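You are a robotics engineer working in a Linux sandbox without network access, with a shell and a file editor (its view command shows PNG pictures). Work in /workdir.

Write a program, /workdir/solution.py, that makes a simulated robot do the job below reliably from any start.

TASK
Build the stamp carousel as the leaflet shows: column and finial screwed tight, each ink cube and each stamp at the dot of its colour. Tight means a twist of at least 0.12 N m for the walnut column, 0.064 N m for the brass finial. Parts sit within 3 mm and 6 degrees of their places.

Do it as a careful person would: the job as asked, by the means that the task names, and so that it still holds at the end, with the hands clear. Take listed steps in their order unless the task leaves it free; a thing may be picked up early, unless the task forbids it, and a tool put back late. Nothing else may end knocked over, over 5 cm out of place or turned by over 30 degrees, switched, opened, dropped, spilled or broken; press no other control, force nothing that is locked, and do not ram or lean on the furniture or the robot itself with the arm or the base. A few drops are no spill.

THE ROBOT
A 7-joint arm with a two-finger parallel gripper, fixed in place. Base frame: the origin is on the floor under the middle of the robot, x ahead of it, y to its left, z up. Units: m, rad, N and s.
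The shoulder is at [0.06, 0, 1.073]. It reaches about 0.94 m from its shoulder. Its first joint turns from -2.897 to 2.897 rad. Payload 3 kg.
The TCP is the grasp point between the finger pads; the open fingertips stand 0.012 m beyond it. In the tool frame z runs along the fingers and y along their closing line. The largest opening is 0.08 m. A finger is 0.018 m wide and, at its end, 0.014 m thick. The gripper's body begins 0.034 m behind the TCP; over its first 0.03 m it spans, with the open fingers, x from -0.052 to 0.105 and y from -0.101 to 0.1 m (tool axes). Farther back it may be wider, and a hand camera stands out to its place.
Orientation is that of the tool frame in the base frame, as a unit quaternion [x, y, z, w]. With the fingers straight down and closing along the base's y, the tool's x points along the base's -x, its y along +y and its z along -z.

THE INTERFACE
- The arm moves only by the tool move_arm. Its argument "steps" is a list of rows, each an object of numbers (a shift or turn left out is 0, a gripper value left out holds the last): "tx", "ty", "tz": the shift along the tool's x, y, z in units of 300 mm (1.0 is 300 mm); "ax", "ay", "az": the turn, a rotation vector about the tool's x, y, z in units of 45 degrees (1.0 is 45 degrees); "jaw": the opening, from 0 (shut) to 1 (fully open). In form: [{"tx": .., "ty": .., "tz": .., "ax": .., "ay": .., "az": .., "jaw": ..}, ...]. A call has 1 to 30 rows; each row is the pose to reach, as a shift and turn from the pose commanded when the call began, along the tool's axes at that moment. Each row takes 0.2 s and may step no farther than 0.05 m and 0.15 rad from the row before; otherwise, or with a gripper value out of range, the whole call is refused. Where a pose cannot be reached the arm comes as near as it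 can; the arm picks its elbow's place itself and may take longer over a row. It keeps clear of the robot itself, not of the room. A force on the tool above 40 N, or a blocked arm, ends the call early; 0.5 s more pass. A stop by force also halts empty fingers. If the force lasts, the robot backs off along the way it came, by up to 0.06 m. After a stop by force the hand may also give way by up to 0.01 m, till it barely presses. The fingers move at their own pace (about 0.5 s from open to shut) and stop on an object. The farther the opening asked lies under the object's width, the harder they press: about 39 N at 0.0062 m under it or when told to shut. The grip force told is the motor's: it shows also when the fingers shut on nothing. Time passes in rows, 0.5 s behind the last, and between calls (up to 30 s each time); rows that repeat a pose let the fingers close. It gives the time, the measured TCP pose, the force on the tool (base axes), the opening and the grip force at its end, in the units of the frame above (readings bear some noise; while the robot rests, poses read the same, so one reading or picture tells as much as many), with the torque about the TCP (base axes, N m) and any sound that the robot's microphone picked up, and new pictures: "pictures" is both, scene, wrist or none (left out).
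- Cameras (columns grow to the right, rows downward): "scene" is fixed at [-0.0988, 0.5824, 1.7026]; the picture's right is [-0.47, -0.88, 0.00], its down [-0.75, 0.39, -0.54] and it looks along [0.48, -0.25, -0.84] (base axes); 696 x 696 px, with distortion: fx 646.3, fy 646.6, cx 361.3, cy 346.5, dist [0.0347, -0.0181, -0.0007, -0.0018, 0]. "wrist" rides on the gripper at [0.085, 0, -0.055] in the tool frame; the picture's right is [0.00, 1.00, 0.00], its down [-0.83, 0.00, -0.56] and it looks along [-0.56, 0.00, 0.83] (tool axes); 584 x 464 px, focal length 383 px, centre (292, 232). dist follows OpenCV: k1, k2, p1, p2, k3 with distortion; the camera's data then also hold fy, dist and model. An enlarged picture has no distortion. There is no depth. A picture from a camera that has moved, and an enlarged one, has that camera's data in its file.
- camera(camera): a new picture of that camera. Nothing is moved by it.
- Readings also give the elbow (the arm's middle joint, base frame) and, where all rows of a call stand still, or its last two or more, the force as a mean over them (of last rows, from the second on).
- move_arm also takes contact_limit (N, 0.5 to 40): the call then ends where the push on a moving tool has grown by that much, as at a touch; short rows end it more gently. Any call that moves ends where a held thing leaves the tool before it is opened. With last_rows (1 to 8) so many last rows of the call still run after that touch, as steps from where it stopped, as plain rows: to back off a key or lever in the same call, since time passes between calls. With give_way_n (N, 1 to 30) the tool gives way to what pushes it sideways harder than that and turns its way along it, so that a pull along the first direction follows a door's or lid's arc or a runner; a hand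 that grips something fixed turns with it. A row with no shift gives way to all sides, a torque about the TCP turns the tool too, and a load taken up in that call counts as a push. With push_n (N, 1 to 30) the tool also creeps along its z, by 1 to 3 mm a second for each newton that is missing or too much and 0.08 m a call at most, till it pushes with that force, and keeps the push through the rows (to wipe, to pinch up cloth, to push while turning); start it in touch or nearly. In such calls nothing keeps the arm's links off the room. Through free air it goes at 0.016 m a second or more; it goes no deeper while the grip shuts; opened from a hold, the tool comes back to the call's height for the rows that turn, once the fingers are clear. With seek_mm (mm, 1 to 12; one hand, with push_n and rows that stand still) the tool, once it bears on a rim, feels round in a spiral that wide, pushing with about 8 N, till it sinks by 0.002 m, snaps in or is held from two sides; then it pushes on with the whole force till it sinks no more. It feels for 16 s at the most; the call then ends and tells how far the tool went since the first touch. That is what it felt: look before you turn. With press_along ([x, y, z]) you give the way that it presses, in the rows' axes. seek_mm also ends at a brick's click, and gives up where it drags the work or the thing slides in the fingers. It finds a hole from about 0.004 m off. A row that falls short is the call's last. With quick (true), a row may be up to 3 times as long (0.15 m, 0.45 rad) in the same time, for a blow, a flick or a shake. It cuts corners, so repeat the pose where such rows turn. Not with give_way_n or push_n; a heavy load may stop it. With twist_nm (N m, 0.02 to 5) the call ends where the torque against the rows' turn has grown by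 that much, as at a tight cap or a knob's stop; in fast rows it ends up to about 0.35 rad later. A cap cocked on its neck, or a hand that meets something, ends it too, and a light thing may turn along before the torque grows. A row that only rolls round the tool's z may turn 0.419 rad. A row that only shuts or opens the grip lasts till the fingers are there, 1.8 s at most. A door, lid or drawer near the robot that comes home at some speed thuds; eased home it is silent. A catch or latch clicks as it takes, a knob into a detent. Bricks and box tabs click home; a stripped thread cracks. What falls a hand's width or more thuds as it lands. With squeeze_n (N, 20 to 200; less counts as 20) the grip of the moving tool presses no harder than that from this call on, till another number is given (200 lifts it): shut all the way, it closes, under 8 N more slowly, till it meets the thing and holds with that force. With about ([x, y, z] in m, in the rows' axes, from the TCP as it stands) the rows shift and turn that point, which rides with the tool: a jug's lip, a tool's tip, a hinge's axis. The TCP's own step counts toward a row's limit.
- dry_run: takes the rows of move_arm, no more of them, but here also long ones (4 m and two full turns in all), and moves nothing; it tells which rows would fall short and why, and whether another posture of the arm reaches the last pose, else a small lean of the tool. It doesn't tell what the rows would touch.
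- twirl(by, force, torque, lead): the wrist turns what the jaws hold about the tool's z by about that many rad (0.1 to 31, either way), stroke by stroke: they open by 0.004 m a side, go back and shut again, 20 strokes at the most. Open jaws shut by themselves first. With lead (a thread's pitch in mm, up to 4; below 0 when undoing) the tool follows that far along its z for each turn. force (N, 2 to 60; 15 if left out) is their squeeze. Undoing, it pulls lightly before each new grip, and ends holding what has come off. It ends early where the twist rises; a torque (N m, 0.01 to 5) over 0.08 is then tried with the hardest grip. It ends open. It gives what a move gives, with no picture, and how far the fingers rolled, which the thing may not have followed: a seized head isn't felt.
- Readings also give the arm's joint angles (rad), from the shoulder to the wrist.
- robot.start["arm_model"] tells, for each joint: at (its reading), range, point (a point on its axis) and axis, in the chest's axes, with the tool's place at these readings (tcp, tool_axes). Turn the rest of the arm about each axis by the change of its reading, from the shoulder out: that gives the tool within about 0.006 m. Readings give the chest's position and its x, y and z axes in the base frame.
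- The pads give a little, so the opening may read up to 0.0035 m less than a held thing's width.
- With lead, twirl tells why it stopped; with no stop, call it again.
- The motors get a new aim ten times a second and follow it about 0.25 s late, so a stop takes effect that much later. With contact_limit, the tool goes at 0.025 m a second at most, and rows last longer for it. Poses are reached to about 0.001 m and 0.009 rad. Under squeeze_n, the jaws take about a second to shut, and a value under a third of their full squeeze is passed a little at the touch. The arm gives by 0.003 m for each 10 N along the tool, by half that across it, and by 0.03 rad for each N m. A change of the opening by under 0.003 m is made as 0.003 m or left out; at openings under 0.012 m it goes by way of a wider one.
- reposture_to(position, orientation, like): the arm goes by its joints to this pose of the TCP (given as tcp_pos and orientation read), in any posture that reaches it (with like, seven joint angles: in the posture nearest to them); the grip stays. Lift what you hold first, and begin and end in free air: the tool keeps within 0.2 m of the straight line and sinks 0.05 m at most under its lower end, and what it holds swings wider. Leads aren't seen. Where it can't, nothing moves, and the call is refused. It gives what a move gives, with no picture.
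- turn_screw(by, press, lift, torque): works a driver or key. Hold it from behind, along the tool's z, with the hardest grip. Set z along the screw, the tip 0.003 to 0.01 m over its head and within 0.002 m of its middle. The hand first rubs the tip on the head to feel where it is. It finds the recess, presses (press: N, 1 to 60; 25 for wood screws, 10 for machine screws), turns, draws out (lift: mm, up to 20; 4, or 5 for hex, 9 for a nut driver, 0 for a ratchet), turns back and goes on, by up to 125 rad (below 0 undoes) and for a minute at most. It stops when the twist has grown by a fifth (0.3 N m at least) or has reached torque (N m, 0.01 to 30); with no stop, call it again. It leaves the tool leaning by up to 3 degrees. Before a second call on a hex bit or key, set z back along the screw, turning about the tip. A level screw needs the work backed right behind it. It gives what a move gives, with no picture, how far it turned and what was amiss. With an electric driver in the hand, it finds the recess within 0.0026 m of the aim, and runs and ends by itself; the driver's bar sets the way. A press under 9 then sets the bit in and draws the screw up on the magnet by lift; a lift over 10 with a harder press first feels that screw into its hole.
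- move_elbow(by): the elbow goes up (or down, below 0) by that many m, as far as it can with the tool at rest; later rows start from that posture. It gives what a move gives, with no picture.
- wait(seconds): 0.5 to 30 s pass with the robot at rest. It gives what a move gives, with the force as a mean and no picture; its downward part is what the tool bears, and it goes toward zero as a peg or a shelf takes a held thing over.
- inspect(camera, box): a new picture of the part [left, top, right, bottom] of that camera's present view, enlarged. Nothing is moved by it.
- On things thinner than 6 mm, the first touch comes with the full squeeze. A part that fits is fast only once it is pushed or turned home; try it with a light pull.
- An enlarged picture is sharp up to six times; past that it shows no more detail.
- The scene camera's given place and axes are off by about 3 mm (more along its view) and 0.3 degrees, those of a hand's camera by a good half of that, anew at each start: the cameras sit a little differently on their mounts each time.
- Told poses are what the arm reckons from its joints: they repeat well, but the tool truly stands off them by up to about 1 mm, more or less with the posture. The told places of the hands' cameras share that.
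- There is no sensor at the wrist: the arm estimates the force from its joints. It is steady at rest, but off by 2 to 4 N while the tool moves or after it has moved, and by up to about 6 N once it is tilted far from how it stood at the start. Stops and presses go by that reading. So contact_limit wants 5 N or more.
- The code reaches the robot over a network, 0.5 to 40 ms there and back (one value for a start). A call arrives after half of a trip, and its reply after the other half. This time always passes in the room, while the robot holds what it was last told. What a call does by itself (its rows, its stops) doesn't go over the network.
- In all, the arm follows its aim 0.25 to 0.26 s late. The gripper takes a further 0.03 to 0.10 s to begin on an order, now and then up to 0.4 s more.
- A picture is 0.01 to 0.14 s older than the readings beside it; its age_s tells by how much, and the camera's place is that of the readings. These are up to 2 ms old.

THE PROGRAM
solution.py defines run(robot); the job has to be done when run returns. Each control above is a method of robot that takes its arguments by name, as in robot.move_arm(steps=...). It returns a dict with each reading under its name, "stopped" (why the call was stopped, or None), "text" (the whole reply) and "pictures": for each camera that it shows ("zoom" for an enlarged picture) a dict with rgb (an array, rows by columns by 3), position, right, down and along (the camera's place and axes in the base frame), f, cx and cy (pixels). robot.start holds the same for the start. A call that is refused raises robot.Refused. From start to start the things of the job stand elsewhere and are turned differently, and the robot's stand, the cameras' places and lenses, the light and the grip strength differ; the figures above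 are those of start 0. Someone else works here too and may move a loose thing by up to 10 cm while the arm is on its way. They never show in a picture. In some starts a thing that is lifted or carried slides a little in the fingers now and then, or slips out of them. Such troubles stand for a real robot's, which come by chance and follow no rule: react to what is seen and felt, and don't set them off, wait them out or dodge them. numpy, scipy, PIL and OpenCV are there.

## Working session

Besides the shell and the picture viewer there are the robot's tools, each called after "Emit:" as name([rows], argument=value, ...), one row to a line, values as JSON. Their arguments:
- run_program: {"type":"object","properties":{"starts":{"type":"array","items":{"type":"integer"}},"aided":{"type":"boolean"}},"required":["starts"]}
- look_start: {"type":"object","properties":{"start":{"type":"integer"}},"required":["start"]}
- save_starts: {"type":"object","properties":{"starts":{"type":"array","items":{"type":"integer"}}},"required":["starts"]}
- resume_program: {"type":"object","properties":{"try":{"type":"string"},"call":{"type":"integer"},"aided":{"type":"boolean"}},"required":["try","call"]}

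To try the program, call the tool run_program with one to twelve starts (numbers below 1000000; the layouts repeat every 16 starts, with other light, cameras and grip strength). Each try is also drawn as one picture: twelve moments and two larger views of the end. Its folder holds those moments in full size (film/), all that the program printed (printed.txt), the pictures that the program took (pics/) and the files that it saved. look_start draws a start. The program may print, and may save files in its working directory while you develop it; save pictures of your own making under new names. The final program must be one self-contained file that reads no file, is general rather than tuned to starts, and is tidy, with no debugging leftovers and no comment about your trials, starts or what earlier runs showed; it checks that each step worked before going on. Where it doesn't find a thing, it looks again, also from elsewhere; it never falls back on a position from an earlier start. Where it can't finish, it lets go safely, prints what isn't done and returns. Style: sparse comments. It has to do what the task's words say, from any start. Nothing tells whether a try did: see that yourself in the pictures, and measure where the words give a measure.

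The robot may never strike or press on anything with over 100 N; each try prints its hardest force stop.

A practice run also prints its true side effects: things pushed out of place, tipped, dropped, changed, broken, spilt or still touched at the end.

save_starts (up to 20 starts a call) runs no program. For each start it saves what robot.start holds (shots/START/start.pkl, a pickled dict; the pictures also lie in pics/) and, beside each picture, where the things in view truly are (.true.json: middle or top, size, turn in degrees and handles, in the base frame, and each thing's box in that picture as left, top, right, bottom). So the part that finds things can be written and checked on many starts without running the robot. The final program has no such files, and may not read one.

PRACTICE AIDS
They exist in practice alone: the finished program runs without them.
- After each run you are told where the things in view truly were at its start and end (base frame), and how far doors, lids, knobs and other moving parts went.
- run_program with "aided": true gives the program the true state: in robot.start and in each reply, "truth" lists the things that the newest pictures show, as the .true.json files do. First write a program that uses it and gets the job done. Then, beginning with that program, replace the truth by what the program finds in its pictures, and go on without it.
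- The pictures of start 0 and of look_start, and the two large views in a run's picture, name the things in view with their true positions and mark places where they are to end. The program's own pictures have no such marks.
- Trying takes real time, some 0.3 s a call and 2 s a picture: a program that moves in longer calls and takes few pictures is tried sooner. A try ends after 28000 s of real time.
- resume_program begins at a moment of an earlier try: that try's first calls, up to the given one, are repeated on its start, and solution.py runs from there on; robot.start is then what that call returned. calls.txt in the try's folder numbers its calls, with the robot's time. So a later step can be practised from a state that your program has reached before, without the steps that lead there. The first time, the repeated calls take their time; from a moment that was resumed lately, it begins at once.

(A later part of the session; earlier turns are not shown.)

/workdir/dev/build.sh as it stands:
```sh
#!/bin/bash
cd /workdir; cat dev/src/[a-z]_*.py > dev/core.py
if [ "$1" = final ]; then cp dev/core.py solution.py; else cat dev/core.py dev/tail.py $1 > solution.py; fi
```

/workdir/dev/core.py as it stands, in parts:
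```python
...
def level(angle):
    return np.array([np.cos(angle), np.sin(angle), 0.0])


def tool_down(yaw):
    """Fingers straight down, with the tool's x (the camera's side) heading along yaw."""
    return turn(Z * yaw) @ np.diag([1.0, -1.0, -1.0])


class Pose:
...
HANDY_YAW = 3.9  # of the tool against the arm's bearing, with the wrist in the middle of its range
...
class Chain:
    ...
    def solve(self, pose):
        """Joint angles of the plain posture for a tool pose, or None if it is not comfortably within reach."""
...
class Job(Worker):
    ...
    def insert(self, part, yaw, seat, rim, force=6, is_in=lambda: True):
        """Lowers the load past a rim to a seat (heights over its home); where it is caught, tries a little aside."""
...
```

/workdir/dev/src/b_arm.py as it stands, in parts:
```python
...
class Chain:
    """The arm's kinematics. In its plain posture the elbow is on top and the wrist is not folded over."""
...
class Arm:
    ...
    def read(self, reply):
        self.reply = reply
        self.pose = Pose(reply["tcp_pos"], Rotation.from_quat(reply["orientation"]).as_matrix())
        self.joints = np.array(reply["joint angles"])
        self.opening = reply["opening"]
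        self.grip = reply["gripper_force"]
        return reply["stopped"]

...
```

```bash
cd /workdir; cat dev/src/g_job.py; cat dev/tail.py; cat dev/x_mast.py dev/x_stray.py; cat dev/sum.sh
```

```text
# ---------------------------------------------------------------- the job

THREADS = {  # pitch in mm, twist to tighten with, height of the TCP on the part while tightening
    "column": (1.25, 0.2, 97 * MM), "finial": (1.0, 0.12, 15 * MM)}
THREAD_LENGTH = 5.5 * MM
NOTCH_STOPS = np.array([(-1.5, -1, -2.2), (0, 1, 2.2)]) * MM  # a notch lets its stamp stray only outward
STRAY_LIMIT = 1.4 * MM
PROBES = sorted(block(range(-2, 3), range(-2, 3), [0]) * MM, key=lambda p: np.hypot(p[0] - 0.1 * MM, 1.3 * p[1]))[:19]


class Job(Worker):
    def miss(self, part):
        """How far the part is from its home; for a stamp, x runs outward along the notch."""
        return self.bench.home(part).local(part.middle) - part.shape.middle

    def is_home(self, part, leeway=1):
        if part in self.lost:
            return False
        home, miss = self.bench.home(part), self.miss(part)
        if part.kind == "stamp":
            miss -= miss.clip(*NOTCH_STOPS)
        twist = wrap(part.pose.yaw - home.yaw, np.pi / 2) if part.kind == "cube" else 0
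        return max(norm(miss[:2]), abs(miss[2])) < 2.3 * MM * leeway and max(part.pose.tilt, abs(twist)) < 0.08 * leeway

    def confirm(self, *parts):
        """Looks from two sides which of the parts are at home; tells whether all are."""
        bench = self.bench
        middle = np.mean([bench.home(part).place(part.shape.middle) for part in parts], axis=0)
        height = parts[0].shape.middle[2] + (0.08 if len(parts) == 1 else 0.13)
        views = self.look_twice(self.perch(middle + Z * height), self.look)
        if bench.wheel.placed and not bench.remeasure(bench.wheel, views):
            raise Trouble("the wheel is not where it was")
        for part in parts:
            part.placed = False
            if not bench.remeasure(part, views):
                self.lost.add(part)
            elif self.is_home(part, leeway=1 if len(parts) == 1 else 1.3):
                stray = self.miss(part)[0] if part.kind == "stamp" else 0
                part.pose = Pose(bench.home(part).place(X * stray), turn(Z * part.pose.yaw))
                part.placed = True
        return all(part.placed for part in parts)

    def fitting_yaw(self, part, liking=None):
        """A yaw of the tool at which it can take the load home."""
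        home, planner = self.bench.home(part), self.planner
        twist = -heading(tool_down(0) @ self.in_hand.R[:, 0])
        if part.kind == "cube":
            yaws = sorted(home.yaw + twist + np.arange(4) * np.pi / 2,
                          key=lambda yaw: planner.awkwardness(self.carrying(home.p, yaw)))
        elif part.kind == "stamp":
            yaws = home.yaw + np.array([0, 0.35, -0.35, 0.7, -0.7, np.pi])
        elif part.kind == "wheel":
            yaws = home.yaw + twist + np.array([0, 0.3, -0.3, 0.6, -0.6, 0.9, -0.9])
        else:
            yaws = self.arm.chain.bearing(home.p) + HANDY_YAW + np.array([0.7, 0, 1.4, -0.7])
        if liking is not None:
            yaws = sorted(yaws, key=lambda yaw: abs(wrap(yaw - liking)) > 0.15)
        close = self.bench.fitted() + [stamp for stamp in self.bench.loose() if self.bench.hangs(stamp)]
        for margin, yaw in itertools.product((8 * MM, 3 * MM), yaws):
            tool = self.carrying(home.p, yaw)
            if planner.can_work(tool, Z * HOVER, self.grasp.opening, margin, close, self.load):
                return yaw
        raise Trouble(f"the hand cannot get to the place of the {part.name}")

    def approach(self, part, offset):
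        """Brings the load near its place and looks at both; returns the tool's yaw for fitting it."""
        bench, yaw = self.bench, self.fitting_yaw(part)
        for _ in range(3):
            before, liking = bench.home(part).p, yaw
            self.travel(self.carrying(before + offset, yaw), self.carrying(before, yaw))
            self.measure_load()
            if angle_between(self.in_hand.axis, -Z) > 0.15:
                raise Trouble(f"the {part.name} has turned in the fingers")
            if part is not bench.wheel:
                base, views = bench.top_base, [self.look()]
                if not (bench.remeasure(base, views) or bench.search(base, views)):
                    raise Trouble(f"the {base.name} is not where it was")
            yaw = self.fitting_yaw(part, liking)
            if norm(bench.home(part).p - before) < 8 * MM and abs(wrap(yaw - liking)) < 0.2:
                return yaw
        raise Trouble(f"the {part.name} does not keep still")

    def insert(self, part, yaw, seat, rim, force=6, is_in=lambda: True):
        """Lowers the load past a rim to a seat (heights over its home); where it is caught, tries a little aside."""
        arm = self.arm
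        for shift in PROBES:
            tool = self.carrying(self.bench.home(part).p + tool_down(yaw) @ shift + Z * seat, yaw)
            above = tool + Z * (rim - seat + 4 * MM)
            self.check(arm.move(above, shift=0.01))
            self.check(arm.settle(above))
            if self.lower(tool, force=force) < 2 * MM and is_in():
                return
            self.check(arm.move(above, shift=0.01))
            self.measure_load()
        raise Trouble(f"the {part.name} does not go in")

    def seat_cube(self, cube):
        yaw = self.approach(cube, Z * 45 * MM)
        self.insert(cube, yaw, 0, FOOT_TOP - RECESS_FLOOR)

    def mount_wheel(self, wheel):
        rim = COLUMN_TOP - COLUMN_SHOULDER
        yaw = self.approach(wheel, Z * (rim + 20 * MM))
        self.insert(wheel, yaw, 0, rim, force=10)

    def catch_thread(self):
        """Gives the load a first part of a turn; tells whether it then withstands a light pull."""
        arm, part = self.arm, self.held
        pose, lead = arm.pose, THREADS[part.kind][0] * MM / (2 * np.pi)
        axis = pose.place(self.in_hand.p)
        self.check(arm.follow([pose.turned(-Z * a, axis) + -Z * a * lead for a in np.arange(1, 17) * 0.125]))
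        turned = arm.pose
        if not arm.creep(turned + Z * 6 * MM, shift=1 * MM):
            return False
        self.check(arm.move(turned))
        return True

    def start_thread(self, part):
        yaw = self.approach(part, Z * 40 * MM)
        self.insert(part, yaw, THREAD_LENGTH, 12 * MM, force=8, is_in=self.catch_thread)

    def tighten(self, part):
        arm = self.arm
        lead, torque, grip_height = THREADS[part.kind]
        home = self.bench.home(part).p
        height, firm = np.clip(part.pose.p[2] - home[2], 0, THREAD_LENGTH), 0
        for _ in range(12):
            tool = Pose(home + Z * (height + grip_height), tool_down(arm.chain.bearing(home) + HANDY_YAW + 1))
            arm.set_jaws(42 * MM)
            self.travel(tool)
            self.check(arm.settle(tool))
            rolled, tight = arm.twirl(10, lead, torque)
            height = max(height - rolled / (2 * np.pi) * lead * MM, 0)
            firm = firm + 1 if tight else 0
            if firm >= 2 and rolled < 0.4:
                arm.set_jaws(42 * MM)
                part.pose = Pose(home)
                return
        raise Trouble(f"the {part.name} does not get tight")

    def hang_stamp(self, stamp):
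        arm = self.arm
        entry = self.bench.home(stamp).R[:, 0] * 44 * MM + Z * STAMP_LIFT
        for _ in range(3):
            yaw = self.approach(stamp, entry)
            tool = self.carrying(self.bench.home(stamp).p, yaw)
            self.check(arm.move(tool + entry, shift=0.015))
            self.check(arm.settle(tool + entry))
            if not arm.creep(tool + Z * STAMP_LIFT, shift=4 * MM):
                self.check(arm.settle(tool + Z * STAMP_LIFT))
                self.lower(tool, force=5)
                return
            self.check()
            self.check(arm.move(tool + entry, shift=0.01))
        raise Trouble(f"the {stamp.name} does not go into its notch")

    def ease_home(self, stamp):
        """Shifts a hanging stamp along its notch, without lifting it out."""
        arm, bench = self.arm, self.bench
        self.travel(self.planner.grasp_in_notch(stamp).hover)
        if not bench.remeasure(bench.wheel, [self.look()]):
            raise Trouble("the wheel is not where it was")
        self.close_on(stamp, self.planner.grasp_in_notch(stamp))
        stamp.pose = arm.pose @ self.in_hand
        self.check(arm.settle(arm.pose + bench.home(stamp).R @ [-self.miss(stamp)[0], 0, 0.5 * MM]))
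        self.leave(stamp)

    def leave(self, part):
        """Lets go of the part, and makes sure that it is at home."""
        if self.held:
            self.release()
        self.withdraw()
        if not self.confirm(part):
            raise Trouble(f"the {part.name} is not in its place")

    def install(self, part):
        if self.bench.top_base in self.lost:
            self.find(self.bench.top_base)
        if part.kind in THREADS:
            if not self.is_home(part, leeway=3):
                self.fetch(part)
                self.start_thread(part)
                self.release()
            self.tighten(part)
        elif self.is_home(part, leeway=3) and self.confirm(part):
            return
        else:
            self.fetch(part)
            {"cube": self.seat_cube, "wheel": self.mount_wheel, "stamp": self.hang_stamp}[part.kind](part)
        self.leave(part)

    def is_on_thread(self):
        if not self.held or self.held.kind not in THREADS:
            return False
        return norm(self.arm.pose.place(self.in_hand.p) - self.bench.home(self.held).p) < THREAD_LENGTH + 2 * MM

    def free_hand(self):
        """Sets down what is held, and rises."""
        arm = self.arm
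        if self.is_on_thread():
            self.release()
        for rest in (UPRIGHT, ON_SIDE, UPSIDE_DOWN):
            with contextlib.suppress(Trouble, self.robot.Refused):
                self.check()
                if self.held:
                    self.unhook()
                    self.put_aside(rest)
        if self.held:
            spot = self.planner.free_spots(self.held)[0]
            self.travel(Pose(spot + Z * 0.15, tool_down(arm.chain.bearing(spot) + HANDY_YAW)))
            arm.creep(arm.pose + -Z * 0.15, shift=5 * MM)
            self.lost.add(self.held)
            self.release()
        arm.set_jaws(arm.opening + JAW_ROOM)
        arm.move(arm.pose + -0.05 * arm.pose.axis, shift=0.015)
        arm.set_jaws(Arm.FULL_OPENING)

    def attempt(self, step, *arguments, tries=6):
        """Runs a step till it works; after each mishap the hand is freed and the bench is looked over."""
        self.planner.barred = []
        for n in range(tries):
            try:
                if n and self.bench.foot.placed:
                    self.free_hand()
                    self.take_stock()
                step(*arguments)
                return True
            except (Trouble, self.robot.Refused) as trouble:
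                print(f"Mishap: {trouble}")
        with contextlib.suppress(Trouble, self.robot.Refused):
            self.free_hand()
        return False

    def complete(self, parts):
        """Installs a group of parts, and makes sure that none was disturbed by the later ones."""
        for again in range(3):
            if again:
                self.attempt(self.confirm, *parts, tries=2)
            missing = [part for part in parts if not part.placed]
            if not all([self.attempt(self.install, part) for part in missing]):
                return False
            if len(parts) == 1 or not missing:
                break
        return True

    def true_up(self, stamps):
        """Stamps can creep along their notches while the half-loaded wheel rocks."""
        for _ in range(3):
            strays = [stamp for stamp in stamps if stamp.placed and abs(self.miss(stamp)[0]) > STRAY_LIMIT]
            if not strays:
                return
            for stamp in strays:
                self.attempt(self.ease_home, stamp, tries=1)
            self.attempt(self.confirm, *stamps, tries=2)
            self.complete(stamps)

    def build(self):
        """Returns the parts that are not in their places."""
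        bench = self.bench
        if self.attempt(self.survey):
            self.complete(bench.cubes)
            if all(self.complete([part]) for part in (bench.column, bench.wheel, bench.finial)):
                self.complete(bench.stamps)
                self.true_up(bench.stamps)
            self.attempt(self.sweep, [0], tries=2)
        return [part.name for part in bench.parts[1:] if not part.placed]


def run(robot):
    missing = Job(robot).build()
    print("Not in place: " + ", ".join(missing) if missing else "The carousel is built.")


# ================================================================ DEV ONLY
import time as _time, pickle as _pickle, traceback as _tb
np.set_printoptions(precision=1, suppress=True, linewidth=200)
_LOG = open("log.txt", "w", buffering=1)
_S = {"job": None, "truth": {}, "n": 0, "clock": 0, "last": None, "dump": []}
def _log(*a): print("%4d %6.1f" % (_S["n"], _S["clock"]), *a, file=_LOG)
def _tru(part):
    for n, t in _S["truth"].items():
        if n.split()[-1] == part.kind and (part.colour is None or n.split()[0] == part.colour): return t
def _desc(part, pose):
    if pose is None: return "None"
    m = pose.place(part.shape.middle); t = _tru(part)
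    s = "%s t%.1f y%.1f" % (m * 1e3, np.degrees(pose.tilt), np.degrees(pose.yaw))
    return s + (" ERR %s tt%s" % ((m - t["centre"]) * 1e3, t["tilt"]) if t else "")
class _Robot:
    def __init__(s, r): s._r = r; s.start = r.start; s.Refused = r.Refused; s.take(r.start)
    def take(s, r):
        _S["clock"] = r.get("clock", _S["clock"])
        if r.get("truth"): _S["truth"].update({t["name"]: t for t in r["truth"]})
    def __getattr__(s, n):
        def f(**k):
            try: r = getattr(s._r, n)(**k)
            except s._r.Refused as e: _log("REFUSED", n, e); raise
            _S["n"] += 1; s.take(r)
            if n == "dry_run":
                if "would fall short" in r: _log("    DRY", r["text"][:150])
                return r
            for p in (r.get("pictures") or {}).values(): p["call"] = _S["n"]
            std = ("clock", "tcp_pos", "orientation", "contact_force", "torque", "opening", "gripper_force", "joint angles", "elbow", "chest", "stops so far", "mean force", "truth", "pic", "joints allow", "hardest")
            ex = [l.replace("the force on the tool changed by as much as was asked", "TOUCH").split("; the commanded")[0][:170] for l in r["text"].split("\n") if l and not l.startswith(std)] if n not in ("camera", "inspect") else []
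            if ex or n in ("reposture_to", "move_elbow"): _log("   ", n, np.array(r["tcp_pos"]) * 1e3, "F", r["contact_force"], "op", r["opening"], ex, "q", np.round(r["joint angles"], 1))
            return r
        return f
def _wrap(cls, name, post=None, pre=None):
    f = getattr(cls, name)
    def g(self, *a, **k):
        if pre: pre(self, *a, **k)
        r = f(self, *a, **k)
        if post: post(self, r, *a, **k)
        return r
    setattr(cls, name, g)
def _draw(tag, part, pose, views, others):
    ims = []
    for v in views[:3]:
        im = v.picture["rgb"].copy()
        if pose is not None:
            for x, y in v.project(outline(v, part.shape, pose, others)[0]): cv2.circle(im, (int(x * 8), int(y * 8)), 5, (255, 0, 255), -1, cv2.LINE_AA, 3)
        ims.append(cv2.resize(im, (584, 464)))
    cv2.imwrite("v%04d_%s_%s.jpg" % (_S["n"], tag, part.name.replace(" ", "_")), np.hstack(ims)[..., ::-1])
def _pp(p): return p and (p.p, p.R)
def _state(kind, part, views):
    j = _S["job"]; b = j.bench
    e = dict(kind=kind, n=_S["n"], part=part.name, board=_pp(b.board), shoulder=b.shoulder, parts={p.name: (_pp(p.pose), p.placed) for p in b.parts + [b.peg, b.leaflet]},
             cams={c.name: (c.gains, _pp(c.correction)) for c in (j.wrist, j.scene)}, truth=dict(_S["truth"]), tool=_pp(j.arm.pose), in_hand=_pp(j.in_hand),
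             views=[dict({k: x for k, x in v.picture.items() if k != "rgb"}, cam=v.camera.name, fingers=v.fingers and (v.fingers[0], _pp(v.fingers[1]))) for v in views])
    with open("dump.pkl", "ab") as f: _pickle.dump(e, f)
_wrap(Job, "__init__", post=lambda s, r, *a: _S.update(job=s))
_wrap(Bench, "accept", pre=lambda s, part, found, *a: (_log("  see", part.name, "e%.2f c%.2f" % found[:2], _desc(part, found[2])), _S.update(last=found[2])))
_wrap(Bench, "remeasure", pre=lambda s, part, views: _state("rem", part, views), post=lambda s, r, part, views, **k: _draw("rem" if r else "REMFAIL", part, _S["last"] or part.pose, views, s.others(part, s.peg)))
_wrap(Bench, "search", pre=lambda s, part, views, *a: _state("search", part, views), post=lambda s, r, part, views, *a: (_S["n"] > 40 or not r) and _draw("search" if r else "SEARCHFAIL", part, _S["last"], views, s.others(part, s.peg)))
_wrap(Worker, "look", post=lambda s, r, *a, **k: (_S.update(view=r), _S.pop("loading", 0) and _state("load", s.held, [r])))
_wrap(Worker, "measure_load", pre=lambda s: _S.update(ih=s.in_hand, loading=1), post=lambda s, r: (_log("  load", s.held.name, "e%.2f" % edge_match(s.held.shape, s.held.pose, _S["view"], [])[0], "d", (s.in_hand.p - _S["ih"].p) * 1e3, "rot", np.degrees(turn_vector(s.in_hand.R @ _S["ih"].R.T)), "p", s.in_hand.p * 1e3, _desc(s.held, s.held.pose).partition("ERR")[2]), _draw("load", s.held, s.held.pose, [_S["view"]], [])))
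_wrap(Worker, "close_on", pre=lambda s, part, g: _log(" take", part.name, g.style[0], np.degrees(g.style[1:3]), "aside", g.style[-1], "lean %.0f" % np.degrees(g.lean)), post=lambda s, r, *a: _log("  opening", s.arm.opening, s.arm.grip))
_wrap(Worker, "lower", post=lambda s, r, *a, **k: _log("  lowered to %.1f" % (r * 1e3)))
_wrap(Worker, "put_aside", pre=lambda s, rest: _log(" put_aside", rest))
_wrap(Worker, "find", pre=lambda s, part: _log(" FIND", part.name))
_wrap(Worker, "unwind", pre=lambda s, g: _log(" UNWIND", s.arm.joints))
_wrap(Worker, "make_room", pre=lambda s, part, m: _log(" MAKE_ROOM", part.name))
_wrap(Worker, "calibrate", post=lambda s, r: _log(" mount", s.wrist.correction.p * 1e3, turn_vector(s.wrist.correction.R) * 1e3, _desc(s.bench.foot, s.bench.foot.pose)))
_wrap(Job, "is_home", post=lambda s, r, part, leeway=1: leeway < 3 and part.pose and _log("  home?", r, part.name, s.bench.home(part).local(part.pose.p) * 1e3))
_wrap(Job, "catch_thread", post=lambda s, r: _log("  caught", r))
_wrap(Job, "attempt", pre=lambda s, step, *a, **k: _log("STEP", step.__name__, *[getattr(p, "name", p) for p in a]))
_init = Trouble.__init__
def _ti(s, *a): _log("TROUBLE", *a); _init(s, *a)
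Trouble.__init__ = _ti
_run = run
def run(robot):
    t = _time.process_time()
    try: _run(_Robot(robot))
    except Exception: _log(_tb.format_exc()); raise
    _log("END cpu %.0f" % (_time.process_time() - t))

def run(robot):
    import pickle, time
    arm = Arm.__new__(Arm); arm.robot = robot
    arm.chain = Chain({'tcp_pos': [0.2496, 0.4026, 1.0554], 'orientation': [0.0, 1.0, 0.0, 0.0], 'chest position': [0.0, 0.0, 1.0729], 'chest axes': [[1.0, 0.0, 0.0], [0.0, 1.0, 0.0], [0.0, 0.0, 1.0]], 'arm_model': {'at': [1.12172, -0.28938, 0.00873, 2.42828, 0.00262, 1.00234, 1.1294], 'range': [[-2.86234, 2.86234], [-1.72788, 1.72788], [-2.86234, 2.86234], [0.10472, 3.03687], [-2.86234, 2.86234], [-0.57596, 3.12414], [-3.64774, 2.07694]], 'point': [[0.06, 0.0, 0.0], [0.06, 0.0, 0.0], [0.0208, -0.0812, 0.3029], [0.0545, -0.0097, 0.3264], [0.2119, 0.3231, 0.1894], [0.2119, 0.3231, 0.1894], [0.2495, 0.4026, 0.0824]], 'axis': [[0.0, 0.0, 1.0], [-0.9008, 0.4342, 0.0], [-0.1239, -0.2571, 0.9584], [-0.9044, 0.4266, -0.0025], [0.3608, 0.7618, -0.538], [-0.9038, 0.4279, -0.0003], [0.0004, 0.0003, -1.0]], 'slides': [False, False, False, False, False, False, False], 'tcp': [0.2496, 0.4027, -0.0176], 'tool_axes': [[-1.0, 0.0008, -0.0004], [0.0008, 1.0, 0.0003], [0.0004, 0.0003, -1.0]]}})
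    arm.read(robot.start)
    rng = np.random.default_rng(0); out = []
    t = time.time()
    while len(out) < 500:
        p = np.array([rng.uniform(-0.27, 0.3), rng.uniform(0.27, 0.6), rng.uniform(0.77, 0.9)])
        R = turn(level(rng.uniform(0, 6.3)) * rng.uniform(0, 1.0)) @ tool_down(rng.uniform(0, 6.3))
        pose = Pose(p, R); q = arm.chain.solve(pose)
        if q is None: continue
        one = robot.dry_run(steps=arm.rows([pose]))["text"]
        chain = arm.chain
        roll = q[6] - arm.joints[6] - 0.5 * (arm.joints[4] - q[4])
        hint = wrap(chain.bearing(p) - chain.bearing(arm.pose.p)) - roll
        way = glide(arm.pose, pose, hint)
        many = robot.dry_run(steps=arm.rows(way[::-(len(way) // 30 + 1)][::-1]))["text"]
        out.append((p, R, q, one, many))
    print(time.time() - t)
    pickle.dump(out, open("mast.pk", "wb"))

_OFF = dict(yellow=1.8, orange=1.7, pink=-1.7, purple=1.7, blue=-1.6, green=1.9)
def _misplace(s, r, stamp):
    arm = s.arm; home = s.bench.home(stamp); tool = s.carrying(home.place(X * _OFF[stamp.colour] * MM), lean_and_yaw(arm.pose.R)[1])
    arm.move(tool + Z * 5 * MM); arm.settle(tool + Z * 5 * MM); s.lower(tool, force=5)
_wrap(Job, "hang_stamp", post=_misplace)
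#!/bin/bash
cd /workdir; for d in runs/$1_start*; do f=$d/log.txt; echo ${d#runs/} dry $(grep -c DRY $f) unw $(grep -c UNWIND $f) low $(grep -c lowered $f) find $(grep -c FIND $f) fail $(ls $d | grep -c FAIL) homeF $(grep -c 'home? False' $f) tr $(grep -c TROUBLE $f) $(tail -1 $f); done
```

```bash
cd /workdir; ls runs | tail -20; ls runs/038_start74126 | head; cat runs/038_start74126/printed.txt; sed -n 130,200p runs/038_start74126/calls.txt | cut -c1-170; cat dev/start14.txt | cut -c1-400; cat dev/x_push.py; cat dev/x_still.py; cat dev/x_low.py
```

```text
036_start48072
037_start60000
037_start61009
037_start62018
037_start63027
037_start64036
037_start65045
037_start66054
037_start67063
038_start68072
038_start69081
038_start70090
038_start71099
038_start72108
038_start73117
038_start74126
038_start75135
039_start74126
040_start74126
041_start74126
calls.txt
film
film.png
pics
printed.txt
solution.py
Mishap: the green cube slipped out of the fingers
Mishap: it found no way there; nothing moved
Mishap: the arm finds no way to its goal
Mishap: the arm finds no way to its goal
Mishap: the arm finds no way to its goal
Mishap: the arm finds no way to its goal
Mishap: the purple stamp slipped out of the fingers
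Mishap: the blue stamp slipped out of the fingers
Mishap: it found no way there; nothing moved
Not in place: green cube
130 190.4 s move_arm
131 193.1 s move_arm
132 193.1 s inspect
133 194.6 s move_arm
134 194.6 s dry_run
135 195.3 s move_arm
136 196.6 s move_arm
137 199.8 s move_arm
138 201.2 s move_arm
139 202.3 s move_arm
140 204.0 s move_arm
141 204.1 s dry_run
142 205.0 s move_arm
143 206.8 s move_arm
144 207.7 s move_arm
145 209.6 s move_arm
146 210.9 s move_arm
147 213.3 s move_arm
148 217.3 s move_arm
149 218.3 s move_arm
150 220.2 s move_arm
151 221.1 s move_arm
152 221.2 s dry_run
153 222.8 s move_arm
154 224.1 s move_arm
155 224.1 s camera
156 224.2 s dry_run
157 226.7 s move_arm
158 226.7 s camera
159 228.2 s move_arm
160 230.9 s reposture_to
161 231.0 s dry_run
162 231.7 s move_arm
163 233.4 s move_arm
164 233.4 s camera
165 241.0 s move_arm
166 241.1 s dry_run
167 245.2 s move_arm
168 246.7 s move_arm
169 246.8 s inspect
170 246.9 s dry_run
171 249.8 s move_arm
172 252.5 s move_arm
173 252.5 s inspect
174 254.5 s move_arm
175 254.5 s dry_run
176 255.8 s move_arm
177 259.0 s move_arm
178 260.3 s move_arm
179 261.6 s move_arm
180 262.7 s move_arm
181 264.4 s move_arm
182 264.5 s dry_run
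183 264.6 s dry_run
184 266.3 s move_arm
185 267.6 s move_arm
186 267.6 s inspect
187 267.9 s dry_run
188 269.2 s move_arm
189 271.4 s move_arm
190 272.6 s move_arm
191 274.3 s move_arm
192 275.5 s move_arm
193 275.6 s dry_run
194 275.8 s dry_run
195 275.9 s dry_run
196 276.0 s dry_run
197 276.1 s dry_run
198 276.2 s dry_run
199 276.4 s dry_run
200 279.1 s move_arm
{'tcp_pos': [0.2496, 0.4026, 1.0554], 'orientation': [0.0, 1.0, 0.0, 0.0], 'chest position': [0.0, 0.0, 1.0729], 'chest axes': [[1.0, 0.0, 0.0], [0.0, 1.0, 0.0], [0.0, 0.0, 1.0]], 'arm_model': {'at': [1.12172, -0.28938, 0.00873, 2.42828, 0.00262, 1.00234, 1.1294], 'range': [[-2.86234, 2.86234], [-1.72788, 1.72788], [-2.86234, 2.86234], [0.10472, 3.03687], [-2.86234, 2.86234], [-0.57596, 3.12414], 

def run(robot):
    job = Job(_Robot(robot)); job.survey(); b = job.bench; arm = job.arm
    arm.set_jaws(0)
    R = tool_down(b.foot.pose.yaw + np.pi)
    p = b.foot.pose.place(np.array([0.0, -0.095, 0.016]))
    job.travel(Pose(p + Z * 0.05, R)); arm.move(Pose(p, R))
    d = b.foot.pose.R[:, 1]
    arm.creep(Pose(p + d * 0.03, R), limit=30)
    _log("pushed", b.foot.pose.local(arm.pose.p) * 1e3, arm.reply["contact_force"])
    arm.move(Pose(p, R)); arm.move(Pose(p + Z * 0.1, R)); job.look()
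    _log(_S["truth"]["carousel foot"])

def run(robot):
    job = Job(_Robot(robot)); arm = job.arm; r = job.robot
    base = arm.pose
    for goal in (base + Y * 0.2, Pose(base.p + Y * 0.2, turn(Z * 1.0) @ base.R), base + np.array([0.05, 0.2, -0.1]), base):
        arm.follow(glide(arm.pose, goal)); out = [arm.pose]
        for k in range(3):
            t = _time.process_time()
            while _time.process_time() - t < 0.12: pass
            p = r.camera(camera="wrist"); out.append(Pose(p["tcp_pos"], Rotation.from_quat(p["orientation"]).as_matrix())); age = p["pictures"]["wrist"].get("age_s")
        arm.read(r.wait(seconds=1)); out.append(arm.pose)
        _log(age, *["%s %.1f |" % ((o.p - goal.p) * 1e3, 1e3 * norm(turn_vector(o.R @ goal.R.T))) for o in out])

def run(robot):
    arm = Arm.__new__(Arm); arm.robot = robot; arm.read(robot.start)
    top = arm.pose
    rng = np.random.default_rng(1)
    offs = [np.zeros(3)] + [np.r_[rng.uniform(-1.0, 1.6), rng.uniform(-1.3, 1.3), 0] * MM for _ in range(34)]
    for i, off in enumerate(offs):
        for shift in (2, 1):
            if i or shift == 1:
                arm.move(arm.pose + Z * (top.p[2] - arm.pose.p[2]), shift=0.01)
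                arm.move(top + off, shift=0.01); arm.settle(top + off)
            before = arm.pose.p
            s = arm.creep(top + off + -Z * 18.5 * MM, 6, shift * MM)
            print(i, shift, np.round((before - top.p) * 1e3, 1), np.round((arm.pose.p - top.p) * 1e3, 1), arm.reply["contact_force"], (s or "")[:64], [l for l in arm.reply["text"].split("\n") if l.startswith("stops")])
```

```bash
cd /workdir; cat dev/src/d_bench.py
```

```text
# ---------------------------------------------------------------- the parts and the bench

FOOT_DOTS = {colour: np.array([x, y, 12.6]) * MM for colour, (x, y) in zip(("blue", "black", "red", "green"), RECESSES)}
WHEEL_DOTS = {colour: 34 * MM * level(-k * np.pi / 3) + 5.2 * MM * Z
              for k, colour in enumerate(("green", "yellow", "orange", "pink", "purple", "blue"))}
CUBE_ORDER = ("black", "blue", "green", "red")
STAMP_ORDER = ("yellow", "orange", "pink", "purple", "blue", "green")
UPRIGHT, ON_SIDE, UPSIDE_DOWN = range(3)
SIDE_TILT = {"cube": np.pi / 2, "finial": np.pi / 2, "column": np.pi / 2, "stamp": 1.66}
LANDMARKS = {"cube": (16,), "finial": (13,), "column": (5, 35, 65, 95), "stamp": (10, 55)}
FREE = np.array([30 * MM, 30 * MM, 5 * MM, 0.2, 0.2, 0.5])
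LEVEL = np.array([30 * MM, 30 * MM, 3 * MM, 1e-4, 1e-4, 0.5])
ROCKING = np.array([30 * MM, 30 * MM, 1e-6, 0.005, 0.005, 0.5])
VIEW_DOUBT = 2.5 * MM


def rest_of(pose):
    return UPRIGHT if pose.tilt < 0.8 else ON_SIDE if pose.tilt < 2.4 else UPSIDE_DOWN


def merit(found):
    return found[0] + 0.6 * found[1]


def is_wrong_way_round(pose, views):
    """The finial's ends look alike, but for the hole in the lower one."""
    evidence = 0
    for view, (height, sign) in itertools.product(views, ((0, -1), (21, 1))):
        facing = sign * pose.axis @ unit(view.pose.p - pose.p)
        hole, face = pose.place(lathe((1, height), (2.2, height)) * MM), pose.place(ring(6, height) * MM)
        if facing > 0.25 and view.shows(face).all():
            hole, face = (sample(view.rgb, view.project(points)) for points in (hole, face))
            brass = np.median(face, axis=0)
            contrast = (norm(hole - brass, axis=1).mean() - np.median(norm(face - brass, axis=1))) / (norm(brass) + 1)
            evidence += sign * facing * np.clip(contrast - 0.1, -0.1, 0.2)
    return evidence > 0


class Part:
    def __init__(self, kind, colour=None, cubes=()):
        self.kind, self.colour, self.cubes = kind, colour, cubes
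        self.name = f"{colour} {kind}" if colour else kind
        self.shape = SHAPES[kind]
        self.coloured = self.shape.pieces[:{"cube": 1, "column": 3}.get(kind)]
        self.pose = None
        self.placed = False

    @property
    def dots(self):
        """The coloured dots on it; a cube that covers a dot stands in for it."""
        if self.kind == "wheel":
            return WHEEL_DOTS
        return {cube.colour: FOOT_DOTS[cube.colour] + Z * CUBE_HEIGHT * cube.placed for cube in self.cubes}

    @property
    def middle(self):
        return self.pose.place(self.shape.middle)

    def resting(self, rest, yaw, spot):
        """Its pose when it rests in that way with its middle over the spot."""
        R = turn(Z * yaw) @ turn(Y * (0, SIDE_TILT.get(self.kind), np.pi)[rest])
        p = spot - R @ self.shape.middle
        return Pose([p[0], p[1], spot[2] - (self.shape.corners @ R[2]).min()], R)

    def yaws(self, rest):
        if rest == ON_SIDE:
            return np.arange(20) * np.pi / 10
        return np.arange(6) * np.pi / 12 if self.kind == "cube" else [0.0]


class Bench:
    """Where the board and the parts are believed to be."""

    def __init__(self, shoulder):
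        self.shoulder = shoulder
        self.board = None
        self.cubes = [Part("cube", colour) for colour in CUBE_ORDER]
        self.stamps = [Part("stamp", colour) for colour in STAMP_ORDER]
        self.foot, self.wheel = Part("foot", cubes=self.cubes), Part("wheel")
        self.peg, self.leaflet = Part("peg"), Part("leaflet")
        self.column, self.finial = Part("column", "walnut"), Part("finial", "brass")
        self.parts = [self.foot, self.wheel, *self.stamps, self.column, self.finial, *self.cubes[::-1]]

    def others(self, *excepted):
        return [part for part in self.parts + [self.peg, self.leaflet] if part.pose and part not in excepted]

    def fitted(self):
        return [part for part in self.parts if part.placed]

    def loose(self):
        return [part for part in self.parts[1:] if part.pose and not part.placed]

    @property
    def top_base(self):
        return self.wheel if self.wheel.placed else self.foot

    def home(self, part):
        """Where the part belongs."""
        foot, wheel = self.foot.pose, self.wheel.pose
        if part.kind == "cube":
            return foot @ Pose(FOOT_DOTS[part.colour] * [1, 1, 0] + Z * RECESS_FLOOR)
        if part.kind == "stamp":
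            out = heading(WHEEL_DOTS[part.colour])
            return wheel @ Pose(level(out) * STAMP_RADIUS + Z * (WHEEL_DISC - KNOB_UNDERSIDE), turn(Z * out))
        if part.kind == "wheel":
            return foot @ Pose(Z * (FOOT_TOP + COLUMN_SHOULDER), turn(Z * np.pi / 2))
        if part.kind == "finial":
            return wheel @ Pose(Z * (FINIAL_SEAT - COLUMN_SHOULDER))
        return foot @ Pose(Z * FOOT_TOP)

    def is_covered(self, part):
        """Whether it is the foot, and the wheel is over it."""
        return part is self.foot and self.wheel.pose and norm((self.wheel.pose.p - part.pose.p)[:2]) < 0.08

    def is_base(self, part):
        """Whether it is the foot or the wheel, and known to stand level at its proper height."""
        return part.placed and bool(part.dots)

    def hangs(self, part):
        """Whether it is a stamp whose neck is in a notch of the mounted wheel."""
        if part.kind != "stamp" or not self.wheel.placed:
            return False
        x, y, z = self.wheel.pose.local(part.pose.p)
        return np.hypot(x, y) < 0.085 and -0.05 < z < -0.02

    def map_board(self, views, z=None):
        """Lays a rectangle round the teal mat; without a height, the mat's width tells it."""
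        plane = views[0].pose.p[2] - 1 if z is None else z
        points = []
        for view in views:
            mat = cv2.morphologyEx((view.likeness("teal") > 0.5).astype(np.uint8), cv2.MORPH_OPEN, np.ones((5, 5)))
            outlines = cv2.findContours(mat, cv2.RETR_EXTERNAL, cv2.CHAIN_APPROX_SIMPLE)[0]
            large = [line[:, 0] for line in outlines if cv2.contourArea(line) > 0.012 * mat.size]
            points += [view.on_plane(line.astype(float), plane)[:, :2] for line in large]
        if not points:
            raise Trouble("the board is not in view")
        centre, sides, angle = cv2.minAreaRect(np.vstack(points).astype(np.float32))
        centre = np.r_[centre, plane]
        if z is None:
            centre += (views[0].pose.p - centre) * (1 - 2 * MAT_HALF_WIDTH / min(sides))
        yaw = np.radians(angle) + (np.pi / 2 if sides[1] > sides[0] else 0)
        if level(yaw + np.pi / 2) @ (centre - self.shoulder) < 0:
            yaw += np.pi
        self.board = Pose(centre, turn(Z * yaw))
        self.map_leaflet(views)

    def map_leaflet(self, views):
        """The leaflet leans behind the board; along its lower edge, wood gives way to pale paper."""
        edge = block(np.linspace(-0.21, 0.21, 43), (-7 * MM, 4 * MM), [0])
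        places = self.board.place(block(np.arange(-0.14, 0.15, 0.01), np.arange(0.2, 0.34, 0.002), [-BOARD_THICKNESS]))
        best = -np.inf
        for yaw in self.board.yaw + np.radians(np.arange(-15, 16)):
            points, scores = places[:, None] + edge @ turn(Z * yaw).T, 0
            for view in views:
                paleness = sample(0.5 - view.saturation.clip(0, 0.45), view.project(points))
                seen = view.shows(points)
                scores += ((paleness[:, 1::2] - paleness[:, ::2]) * seen[:, 1::2] * seen[:, ::2]).sum(1)
            if scores.max() > best:
                best, self.leaflet.pose = scores.max(), Pose(places[scores.argmax()], turn(Z * yaw))

    def inset(self, points):
        """How far inside the board's edge the points lie."""
        return (BOARD_HALF - abs(self.board.local(points)[..., :2])).min(-1)

    def ground(self, point):
        z = self.board.p[2] - BOARD_THICKNESS * (self.inset(point) < 0)
        if self.foot.pose and abs(self.foot.pose.local(point)[:2]).max() < 0.072:
            z = self.foot.pose.p[2] + FOOT_TOP
        return np.array([point[0], point[1], z])

    def is_plausible(self, part, pose):
        if self.inset(pose.place(part.shape.middle)) < -0.2:
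            return False
        core = pose.place(part.shape.middle + 0.5 * (part.shape.corners - part.shape.middle))
        return self.is_base(part) or all(np.mean(other.shape.gap(other.pose.local(core)) < 0) < 0.3
                                         for other in self.others(part, self.peg))

    def settle(self, part, pose, views):
        """Fits the part to the views; it is taken to be level unless they speak against that."""
        others = self.others(part, self.peg)
        if self.is_base(part):
            return fit(part.shape, pose, views, others, ROCKING)
        pose = fit(part.shape, pose, views, others, FREE, Pose(pose.place(part.shape.middle)))
        if part is self.finial and is_wrong_way_round(pose, views):
            pose = pose.turned(pose.R[:, 1] * np.pi, pose.place(10.2 * MM * Z))
            pose = fit(part.shape, pose, views, others, FREE, Pose(pose.place(part.shape.middle)))
        up = Z * np.sign(pose.axis[2])
        lean = angle_between(pose.axis, up)
        if lean > 0.4:
            return pose
        levelled = pose.turned(swing(pose.axis, up), pose.place(part.shape.middle))
        levelled = fit(part.shape, levelled, views, others, LEVEL, reaches=(2, 1.2, 0.7))
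        gain = self.edge_share(part, pose, views) - self.edge_share(part, levelled, views)
        return pose if lean > 0.06 and gain > 0.05 else levelled

    def edge_share(self, part, pose, views):
        others = self.others(part, self.peg)
        shares, counts = np.array([edge_match(part.shape, pose, view, others) for view in views]).T
        return shares @ counts / (counts.sum() + 10)

    def quality(self, part, pose, views):
        """How well the views bear out the part's edges and its colour there."""
        others = self.others(part, self.peg)
        colour = max(colour_match(part, pose, view, others, np.zeros((1, 2)))[0] for view in views)
        return self.edge_share(part, pose, views), colour

    def best_of(self, part, guesses, views, shifts, keep=3):
        others = self.others(part, self.peg)
        ranked = []
        for pose in guesses:
            scores = rough_match(part, pose, views, others, shifts)
            ranked.append((scores.max(), pose + shifts[scores.argmax()]))
        best = (0, 0, None)
        for _, pose in sorted(ranked, key=lambda entry: -entry[0])[:keep]:
            pose = self.settle(part, pose, views)
            edges, colour = self.quality(part, pose, views)
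            in_view = part.dots or any(view.shows(pose.place(part.shape.middle[None]))[0] for view in views)
            if in_view and self.is_plausible(part, pose):
                best = max(best, (edges, colour, pose), key=merit)
        return best

    def guesses(self, part, views, rest):
        if part.dots:
            heights = [part.pose.p[2]] if part.placed else [self.board.p[2]]
            if not part.placed and self.column.placed:
                heights.append(self.column.pose.p[2] + COLUMN_SHOULDER)
            return [pose for view, z in itertools.product(views, heights) if rest == UPRIGHT
                    for pose in poses_from_dots(view, part.dots, z)[:2]]
        poses = []
        if self.wheel.placed and rest == UPRIGHT and part.kind in ("stamp", "finial"):
            poses += [self.home(other) for other in self.parts if other.kind == part.kind]
        for view in views:
            spots = [pixel for pixel in colour_spots(view, part.colour, self.board.p[2], 12 * MM, 20)
                     if self.is_unexplained(part, view, pixel)][:8 if rest == UPRIGHT else 4]
            for pixel, yaw, height in itertools.product(spots, part.yaws(rest), LANDMARKS[part.kind]):
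                pose = part.resting(rest, yaw, self.ground(view.on_plane(pixel, self.board.p[2] + 0.02)))
                mark = pose.place(Z * height * MM)
                pose = pose + (view.on_plane(pixel, mark[2]) - mark)
                pose = part.resting(rest, yaw, self.ground(pose.place(part.shape.middle)))
                if not any(norm(pose.p - p.p) < 8 * MM and norm(pose.R - p.R) < 0.01 for p in poses):
                    poses.append(pose)
        return [pose for pose in poses if self.is_plausible(part, pose)]

    def is_unexplained(self, part, view, pixel):
        point = view.on_plane(pixel, self.board.p[2])
        if self.inset(point) < -0.22:
            return False
        for other in self.others(part, self.peg):
            if other.dots:
                dots = other.pose.place(np.array(list(other.dots.values())))
                if norm(view.on_plane(pixel, dots[0, 2]) - dots, axis=1).min() < 8 * MM:
                    return False
            elif other.shape.hides(other.pose.local(point[None]), other.pose.local(view.pose.p))[0]:
                return False
        return True

    def search(self, part, views, least=0.3):
        """Looks for the part anywhere in the views; tells whether it was found."""
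        shifts = shift_grid(12 * MM, 2 * MM)
        best = (0, 0, None)
        for rest in (UPRIGHT, UPSIDE_DOWN, ON_SIDE):
            if rest != UPSIDE_DOWN or part.kind == "cube":
                best = max(best, self.best_of(part, self.guesses(part, views, rest), views, shifts), key=merit)
            if merit(best) > 0.8:
                break
        return merit(best) > 0.5 and self.accept(part, best, least)

    def remeasure(self, part, views):
        """Looks for the part close to where it is believed to be; tells whether it was found."""
        shifts = shift_grid(6 * MM, 1.5 * MM, np.array([0] if self.is_base(part) else [-6, -3, 0, 3, 6]) * MM)
        spins = np.arange(-10, 11) * 0.04 if part is self.wheel else [0]
        guesses = [part.pose.turned(part.pose.axis * spin, part.pose.p) for spin in spins]
        best = max(self.best_of(part, [part.pose], views, np.zeros((1, 3))),
                   self.best_of(part, guesses, views, shifts), key=merit)
        if part.dots and best[1] < 0.3:
            best = max(best, self.best_of(part, self.guesses(part, views, UPRIGHT), views, shifts), key=merit)
        elif not part.dots and (best[0] < 0.62 or best[2].tilt > 0.01):
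            leans = [part.pose.turned(0.27 * level(k * np.pi / 3), part.middle) for k in range(6)]
            leans.append(part.pose.turned(swing(part.pose.axis, Z), part.middle))
            best = max(best, self.best_of(part, leans, views, shifts), key=merit)
        if part is self.finial and best[0] < 0.62:  # nearly a ball, so it may lie quite another way
            ways = [part.resting(rest, yaw, self.ground(part.middle))
                    for rest in (UPRIGHT, ON_SIDE) for yaw in part.yaws(rest)]
            best = max(best, self.best_of(part, ways, views, shifts, keep=8), key=merit)
        doubt = 0 if self.finial.placed and len(views) > 1 else VIEW_DOUBT
        return self.accept(part, best, 0.42, 0.48 if part.dots else 0.55, doubt)

    def accept(self, part, found, least, least_without_colour=1, doubt=VIEW_DOUBT):
        edges, colour, pose = found
        if edges < (least if colour > 0.15 else least_without_colour):
            return False
        if self.is_base(part):
            self.move_base(part, pose, doubt)
        else:
            part.pose = pose
        return True

    def move_base(self, base, pose, doubt):
        """A shift within the doubt is ignored. What is fitted goes along, but only the stamps turn with the wheel."""
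        old = base.pose
        new = Pose(pose.p if norm(pose.p - old.p) > doubt else old.p, turn(Z * pose.yaw))
        for part in self.fitted():
            if base is self.foot or part is base or part.kind == "stamp":
                part.pose = new @ old.inverse() @ part.pose
            else:
                part.pose = part.pose + (new.p - old.p)
```

```bash
cd /workdir; python3 - <<'E'
s=open('dev/start14.txt').read().strip()
open('dev/x_res.py','w').write('''

_ci = Chain.__init__
Chain.__init__ = lambda s, start: _ci(s, start if "arm_model" in start else %s)
_run2 = run
class _Res:
    def __init__(s, r):
        s._r = r; s.Refused = r.Refused
        s.start = dict(r.start)
        s.start["pictures"] = {n: r.camera(camera=n)["pictures"][n] for n in ("wrist", "scene")}
    def __getattr__(s, n): return getattr(s._r, n)
def run(robot):
    _run2(_Res(robot))
''' % s)
E
dev/build.sh dev/x_res.py; python3 -c "import solution" ; rm -f log.txt; grep -n "" runs/038_start74126/calls.txt | sed -n 1,3p
```

```text
1:1 1.0 s move_arm
2:2 1.0 s inspect
3:3 1.1 s inspect
```

Emit:
resume_program(try="038_start74126", call=192)

```text
start 74126: the program crashed; ended at 283 s after 20 calls; force stops 0; side effects: none; picture: runs/042_start74126/film.png
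truly, at the start (base frame, m): carousel foot middle [0.134, 0.475, 0.764], turned 0.0 degrees; red ink cube middle [-0.001, 0.48, 0.759], turned 8.0 degrees; green ink cube middle [-0.056, 0.334, 0.759], turned 137.0 degrees; blue ink cube middle [-0.001, 0.55, 0.759], turned 8.0 degrees; black ink cube middle [0.023, 0.335, 0.759], turned 47.0 degrees; notched wheel middle [-0.178, 0.508, 0.759], turned -105.0 degrees; pink flower stamp middle [0.438, 0.586, 0.781], turned -158.0 degrees; orange flower stamp middle [0.349, 0.385, 0.781], turned 0.0 degrees; yellow flower stamp middle [0.449, 0.46, 0.781], turned 0.0 degrees; green flower stamp middle [0.423, 0.378, 0.781], turned 144.0 degrees; blue flower stamp middle [0.349, 0.545, 0.781], turned 0.0 degrees; purple flower stamp middle [0.354, 0.465, 0.781], turned 0.0 degrees; walnut column middle [0.269, 0.535, 0.811], turned 0.0 degrees; brass finial middle [0.251, 0.291, 0.75], turned -124.0 degrees; teal craft board middle [0.134, 0.465, 0.751], turned 0.0 degrees
truly, at the end (base frame, m): carousel foot middle [0.134, 0.475, 0.764], turned 0.0 degrees; red ink cube middle [-0.001, 0.48, 0.759], turned 8.0 degrees; green ink cube middle [-0.07, 0.402, 0.765], turned 120.0 degrees; blue ink cube middle [0.178, 0.519, 0.771], turned -90.0 degrees; black ink cube middle [0.091, 0.519, 0.771], turned 0.0 degrees; notched wheel middle [-0.178, 0.508, 0.759], turned -105.0 degrees; pink flower stamp middle [0.438, 0.586, 0.781], turned -159.0 degrees; orange flower stamp middle [0.349, 0.385, 0.781], turned 0.0 degrees; yellow flower stamp middle [0.449, 0.46, 0.781], turned 0.0 degrees; green flower stamp middle [0.423, 0.378, 0.781], turned 144.0 degrees; blue flower stamp middle [0.349, 0.545, 0.781],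 turned 0.0 degrees; purple flower stamp middle [0.354, 0.465, 0.781], turned 0.0 degrees; walnut column middle [0.269, 0.535, 0.811], turned 0.0 degrees; brass finial middle [0.251, 0.291, 0.75], turned -124.0 degrees; teal craft board middle [0.134, 0.465, 0.751], turned 0.0 degrees; leaflet middle [0.112, 0.825, 0.873], turned 2.0 degrees
Traceback (most recent call last):
  File "solution.py", line 1983, in run
    _run2(_Res(robot))
    ~~~~~^^^^^^^^^^^^^
  File "solution.py", line 1968, in run
    try: _run(_Robot(robot))
         ~~~~^^^^^^^^^^^^^^^
  File "solution.py", line 1886, in run
    missing = Job(robot).build()
  File "solution.py", line 1876, in build
    if self.attempt(self.survey):
       ~~~~~~~~~~~~^^^^^^^^^^^^^
  File "solution.py", line 1927, in g
    r = f(self, *a, **k)
  File "solution.py", line 1842, in attempt
    step(*arguments)
    ~~~~^^^^^^^^^^^^
  File "solution.py", line 1386, in survey
    views = self.sweep(WHOLE_BOARD)
  File "solution.py", line 1377, in sweep
    if self.visit(tools):
       ~~~~~~~~~~^^^^^^^
  File "solution.py", line 1337, in visit
    legs = self.way_to(goal, onward)
  File "solution.py", line 1328, in way_to
    self.unwind(goal)
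    ~~~~~~~~~~~^^^^^^
  File "solution.py", line 1927, in g
    r = f(self, *a, **k)
  File "solution.py", line 1361, in unwind
    self.check(arm.reposture(plain))
               ~~~~~~~~~~~~~^^^^^^^
  File "solution.py", line 403, in reposture
    like=self.chain.solve(pose).tolist()))
         ^^^^^^^^^^^^^^^^^^^^^^^^^^^^^
AttributeError: 'NoneType' object has no attribute 'tolist'
```

```bash
cd /workdir; cat runs/042_start74126/log.txt | cut -c1-220 | head -40; ls runs/042_start74126/pics
```

```text
   0  275.4 STEP survey
   4  276.4     DRY would fall short: row 9, 10, 11, 12, 13, 14, 15, 16 (row 9: the arm would meet the robot's body; short by 0.031 m and 0.105 rad; another posture of th
   5  276.4     DRY would fall short: row 10, 11, 12, 13, 14, 15, 16, 17 (row 10: the arm would meet the robot's body; short by 0.032 m and 0.122 rad; another posture of 
   6  276.4     DRY would fall short: row 10, 11, 12, 13, 14, 15, 16, 17 (row 10: the arm would meet the robot's body; short by 0.032 m and 0.122 rad; another posture of 
   7  276.4     DRY would fall short: row 11, 12, 13, 14, 15, 16, 17, 18, 19 (row 11: the arm would meet the robot's body; short by 0.032 m and 0.122 rad; another posture
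   8  276.4     DRY would fall short: row 11, 12, 13, 14, 15, 16, 17, 18, 19 (row 11: the arm would meet the robot's body; short by 0.031 m and 0.105 rad; another posture
   9  276.4     DRY would fall short: row 11, 12, 13, 14, 15, 16, 17, 18, 19 (row 11: the arm would meet the robot's body; short by 0.031 m and 0.105 rad; another posture
   9  276.4  UNWIND [ 2.   0.1 -0.1  2.7 -0.1  0.3  1.4]
  11  281.4     reposture_to [  -6.7  515.8 1039. ] F [-1.2, 0.0, 0.6] op 0.08 [] q [ 1.7 -0.  -0.   2.2 -0.   1.   1. ]
  12  281.4     DRY would fall short: row 7, 8, 9, 10, 11, 12, 13, 14 (row 7: the arm would meet the robot's body; short by 0.025 m and 0.052 rad; another posture of the 
  13  281.4     DRY would fall short: row 7, 8, 9, 10, 11, 12, 13, 14 (row 7: the arm would meet the robot's body; short by 0.025 m and 0.052 rad; another posture of the 
  14  281.4     DRY would fall short: row 7, 8, 9, 10, 11, 12, 13, 14 (row 7: the arm would meet the robot's body; short by 0.025 m and 0.052 rad; another posture of the 
  15  281.4     DRY would fall short: row 7, 8, 9, 10, 11, 12, 13, 14 (row 7: the arm would meet the robot's body; short by 0.023 m and 0.052 rad; another posture of the 
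  16  281.4     DRY would fall short: row 7, 8, 9, 10, 11, 12, 13, 14 (row 7: the arm would meet the robot's body; short by 0.023 m and 0.052 rad; another posture of the 
  17  281.4     DRY would fall short: row 9, 10, 11, 12, 13, 14, 15, 16, 17 (row 9: the arm would meet the robot's body; short by 0.012 m and 0.052 rad; no clear posture 
  17  281.4  UNWIND [ 1.7 -0.  -0.   2.2 -0.   1.   1. ]
  18  283.2 Traceback (most recent call last):
  File "solution.py", line 1968, in run
    try: _run(_Robot(robot))
         ~~~~^^^^^^^^^^^^^^^
  File "solution.py", line 1886, in run
    missing = Job(robot).build()
  File "solution.py", line 1876, in build
    if self.attempt(self.survey):
       ~~~~~~~~~~~~^^^^^^^^^^^^^
  File "solution.py", line 1927, in g
    r = f(self, *a, **k)
  File "solution.py", line 1842, in attempt
    step(*arguments)
    ~~~~^^^^^^^^^^^^
  File "solution.py", line 1386, in survey
    views = self.sweep(WHOLE_BOARD)
  File "solution.py", line 1377, in sweep
    if self.visit(tools):
       ~~~~~~~~~~^^^^^^^
  File "solution.py", line 1337, in visit
    legs = self.way_to(goal, onward)
  File "solution.py", line 1328, in way_to
    self.unwind(goal)
    ~~~~~~~~~~~^^^^^^
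227_wrist.json
227_wrist.png
228_scene.json
228_scene.png
230_zoom.json
230_zoom.png
231_zoom.json
231_zoom.png
```

```bash
cd /workdir/dev; cat > /tmp/t1.py <<'E'
import sys; sys.path.insert(0,'/workdir/dev')
from core import *
st=eval(open('/workdir/dev/start14.txt').read())
c=Chain(st)
for z in (0.95,1.039,1.1):
  for b in np.arange(-1.7,1.71,0.85):
    s=''
    for roll in np.arange(-2,2.01,0.1):
        x,y,_=c.shoulder+0.52*level(b)
        q=c.solve(Pose([x,y,z],tool_down(b+HANDY_YAW+roll)))
        s+='.' if q is not None else 'X'
    print(z,round(b,2),s)
E
python3 /tmp/t1.py; sed -n 1350,1366p ../solution.py
```

```text
0.95 -1.7 .........................................
0.95 -0.85 .........................................
0.95 0.0 .........................................
0.95 0.85 .........................................
0.95 1.7 .........................................
1.039 -1.7 .........................................
1.039 -0.85 .........................................
1.039 0.0 .........................................
1.039 0.85 .........................................
1.039 1.7 .........................................
1.1 -1.7 .........................................
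1.1 -0.85 .........................................
1.1 0.0 .........................................
1.1 0.85 .........................................
1.1 1.7 .........................................

    def unwind(self, goal):
        """Brings the arm back to its plain posture, high over the bench and turned toward the goal."""
        arm, chain, z = self.arm, self.arm.chain, self.bench.board.p[2] + 0.3
        here, there = chain.bearing(arm.pose.p), chain.bearing(goal.p)
        bearing = np.clip(here + np.clip(wrap(there - here), -0.7, 0.7), -SIDEWAYS, SIDEWAYS)
        roll = np.clip(wrap(lean_and_yaw(goal.R)[1] - there - HANDY_YAW), -2, 2)
        x, y, _ = chain.shoulder + 0.52 * level(bearing)
        plain = Pose([x, y, z], tool_down(bearing + HANDY_YAW + roll))
        arm.move(arm.pose + Z * max(z - arm.pose.p[2], 0))
        try:
            self.check(arm.reposture(plain))
        except self.robot.Refused:
            arm.move(Pose(plain.p, tool_down(lean_and_yaw(arm.pose.R)[1])))
            self.check(arm.reposture(plain))

    # ------------------------------------------------------------ finding things
```

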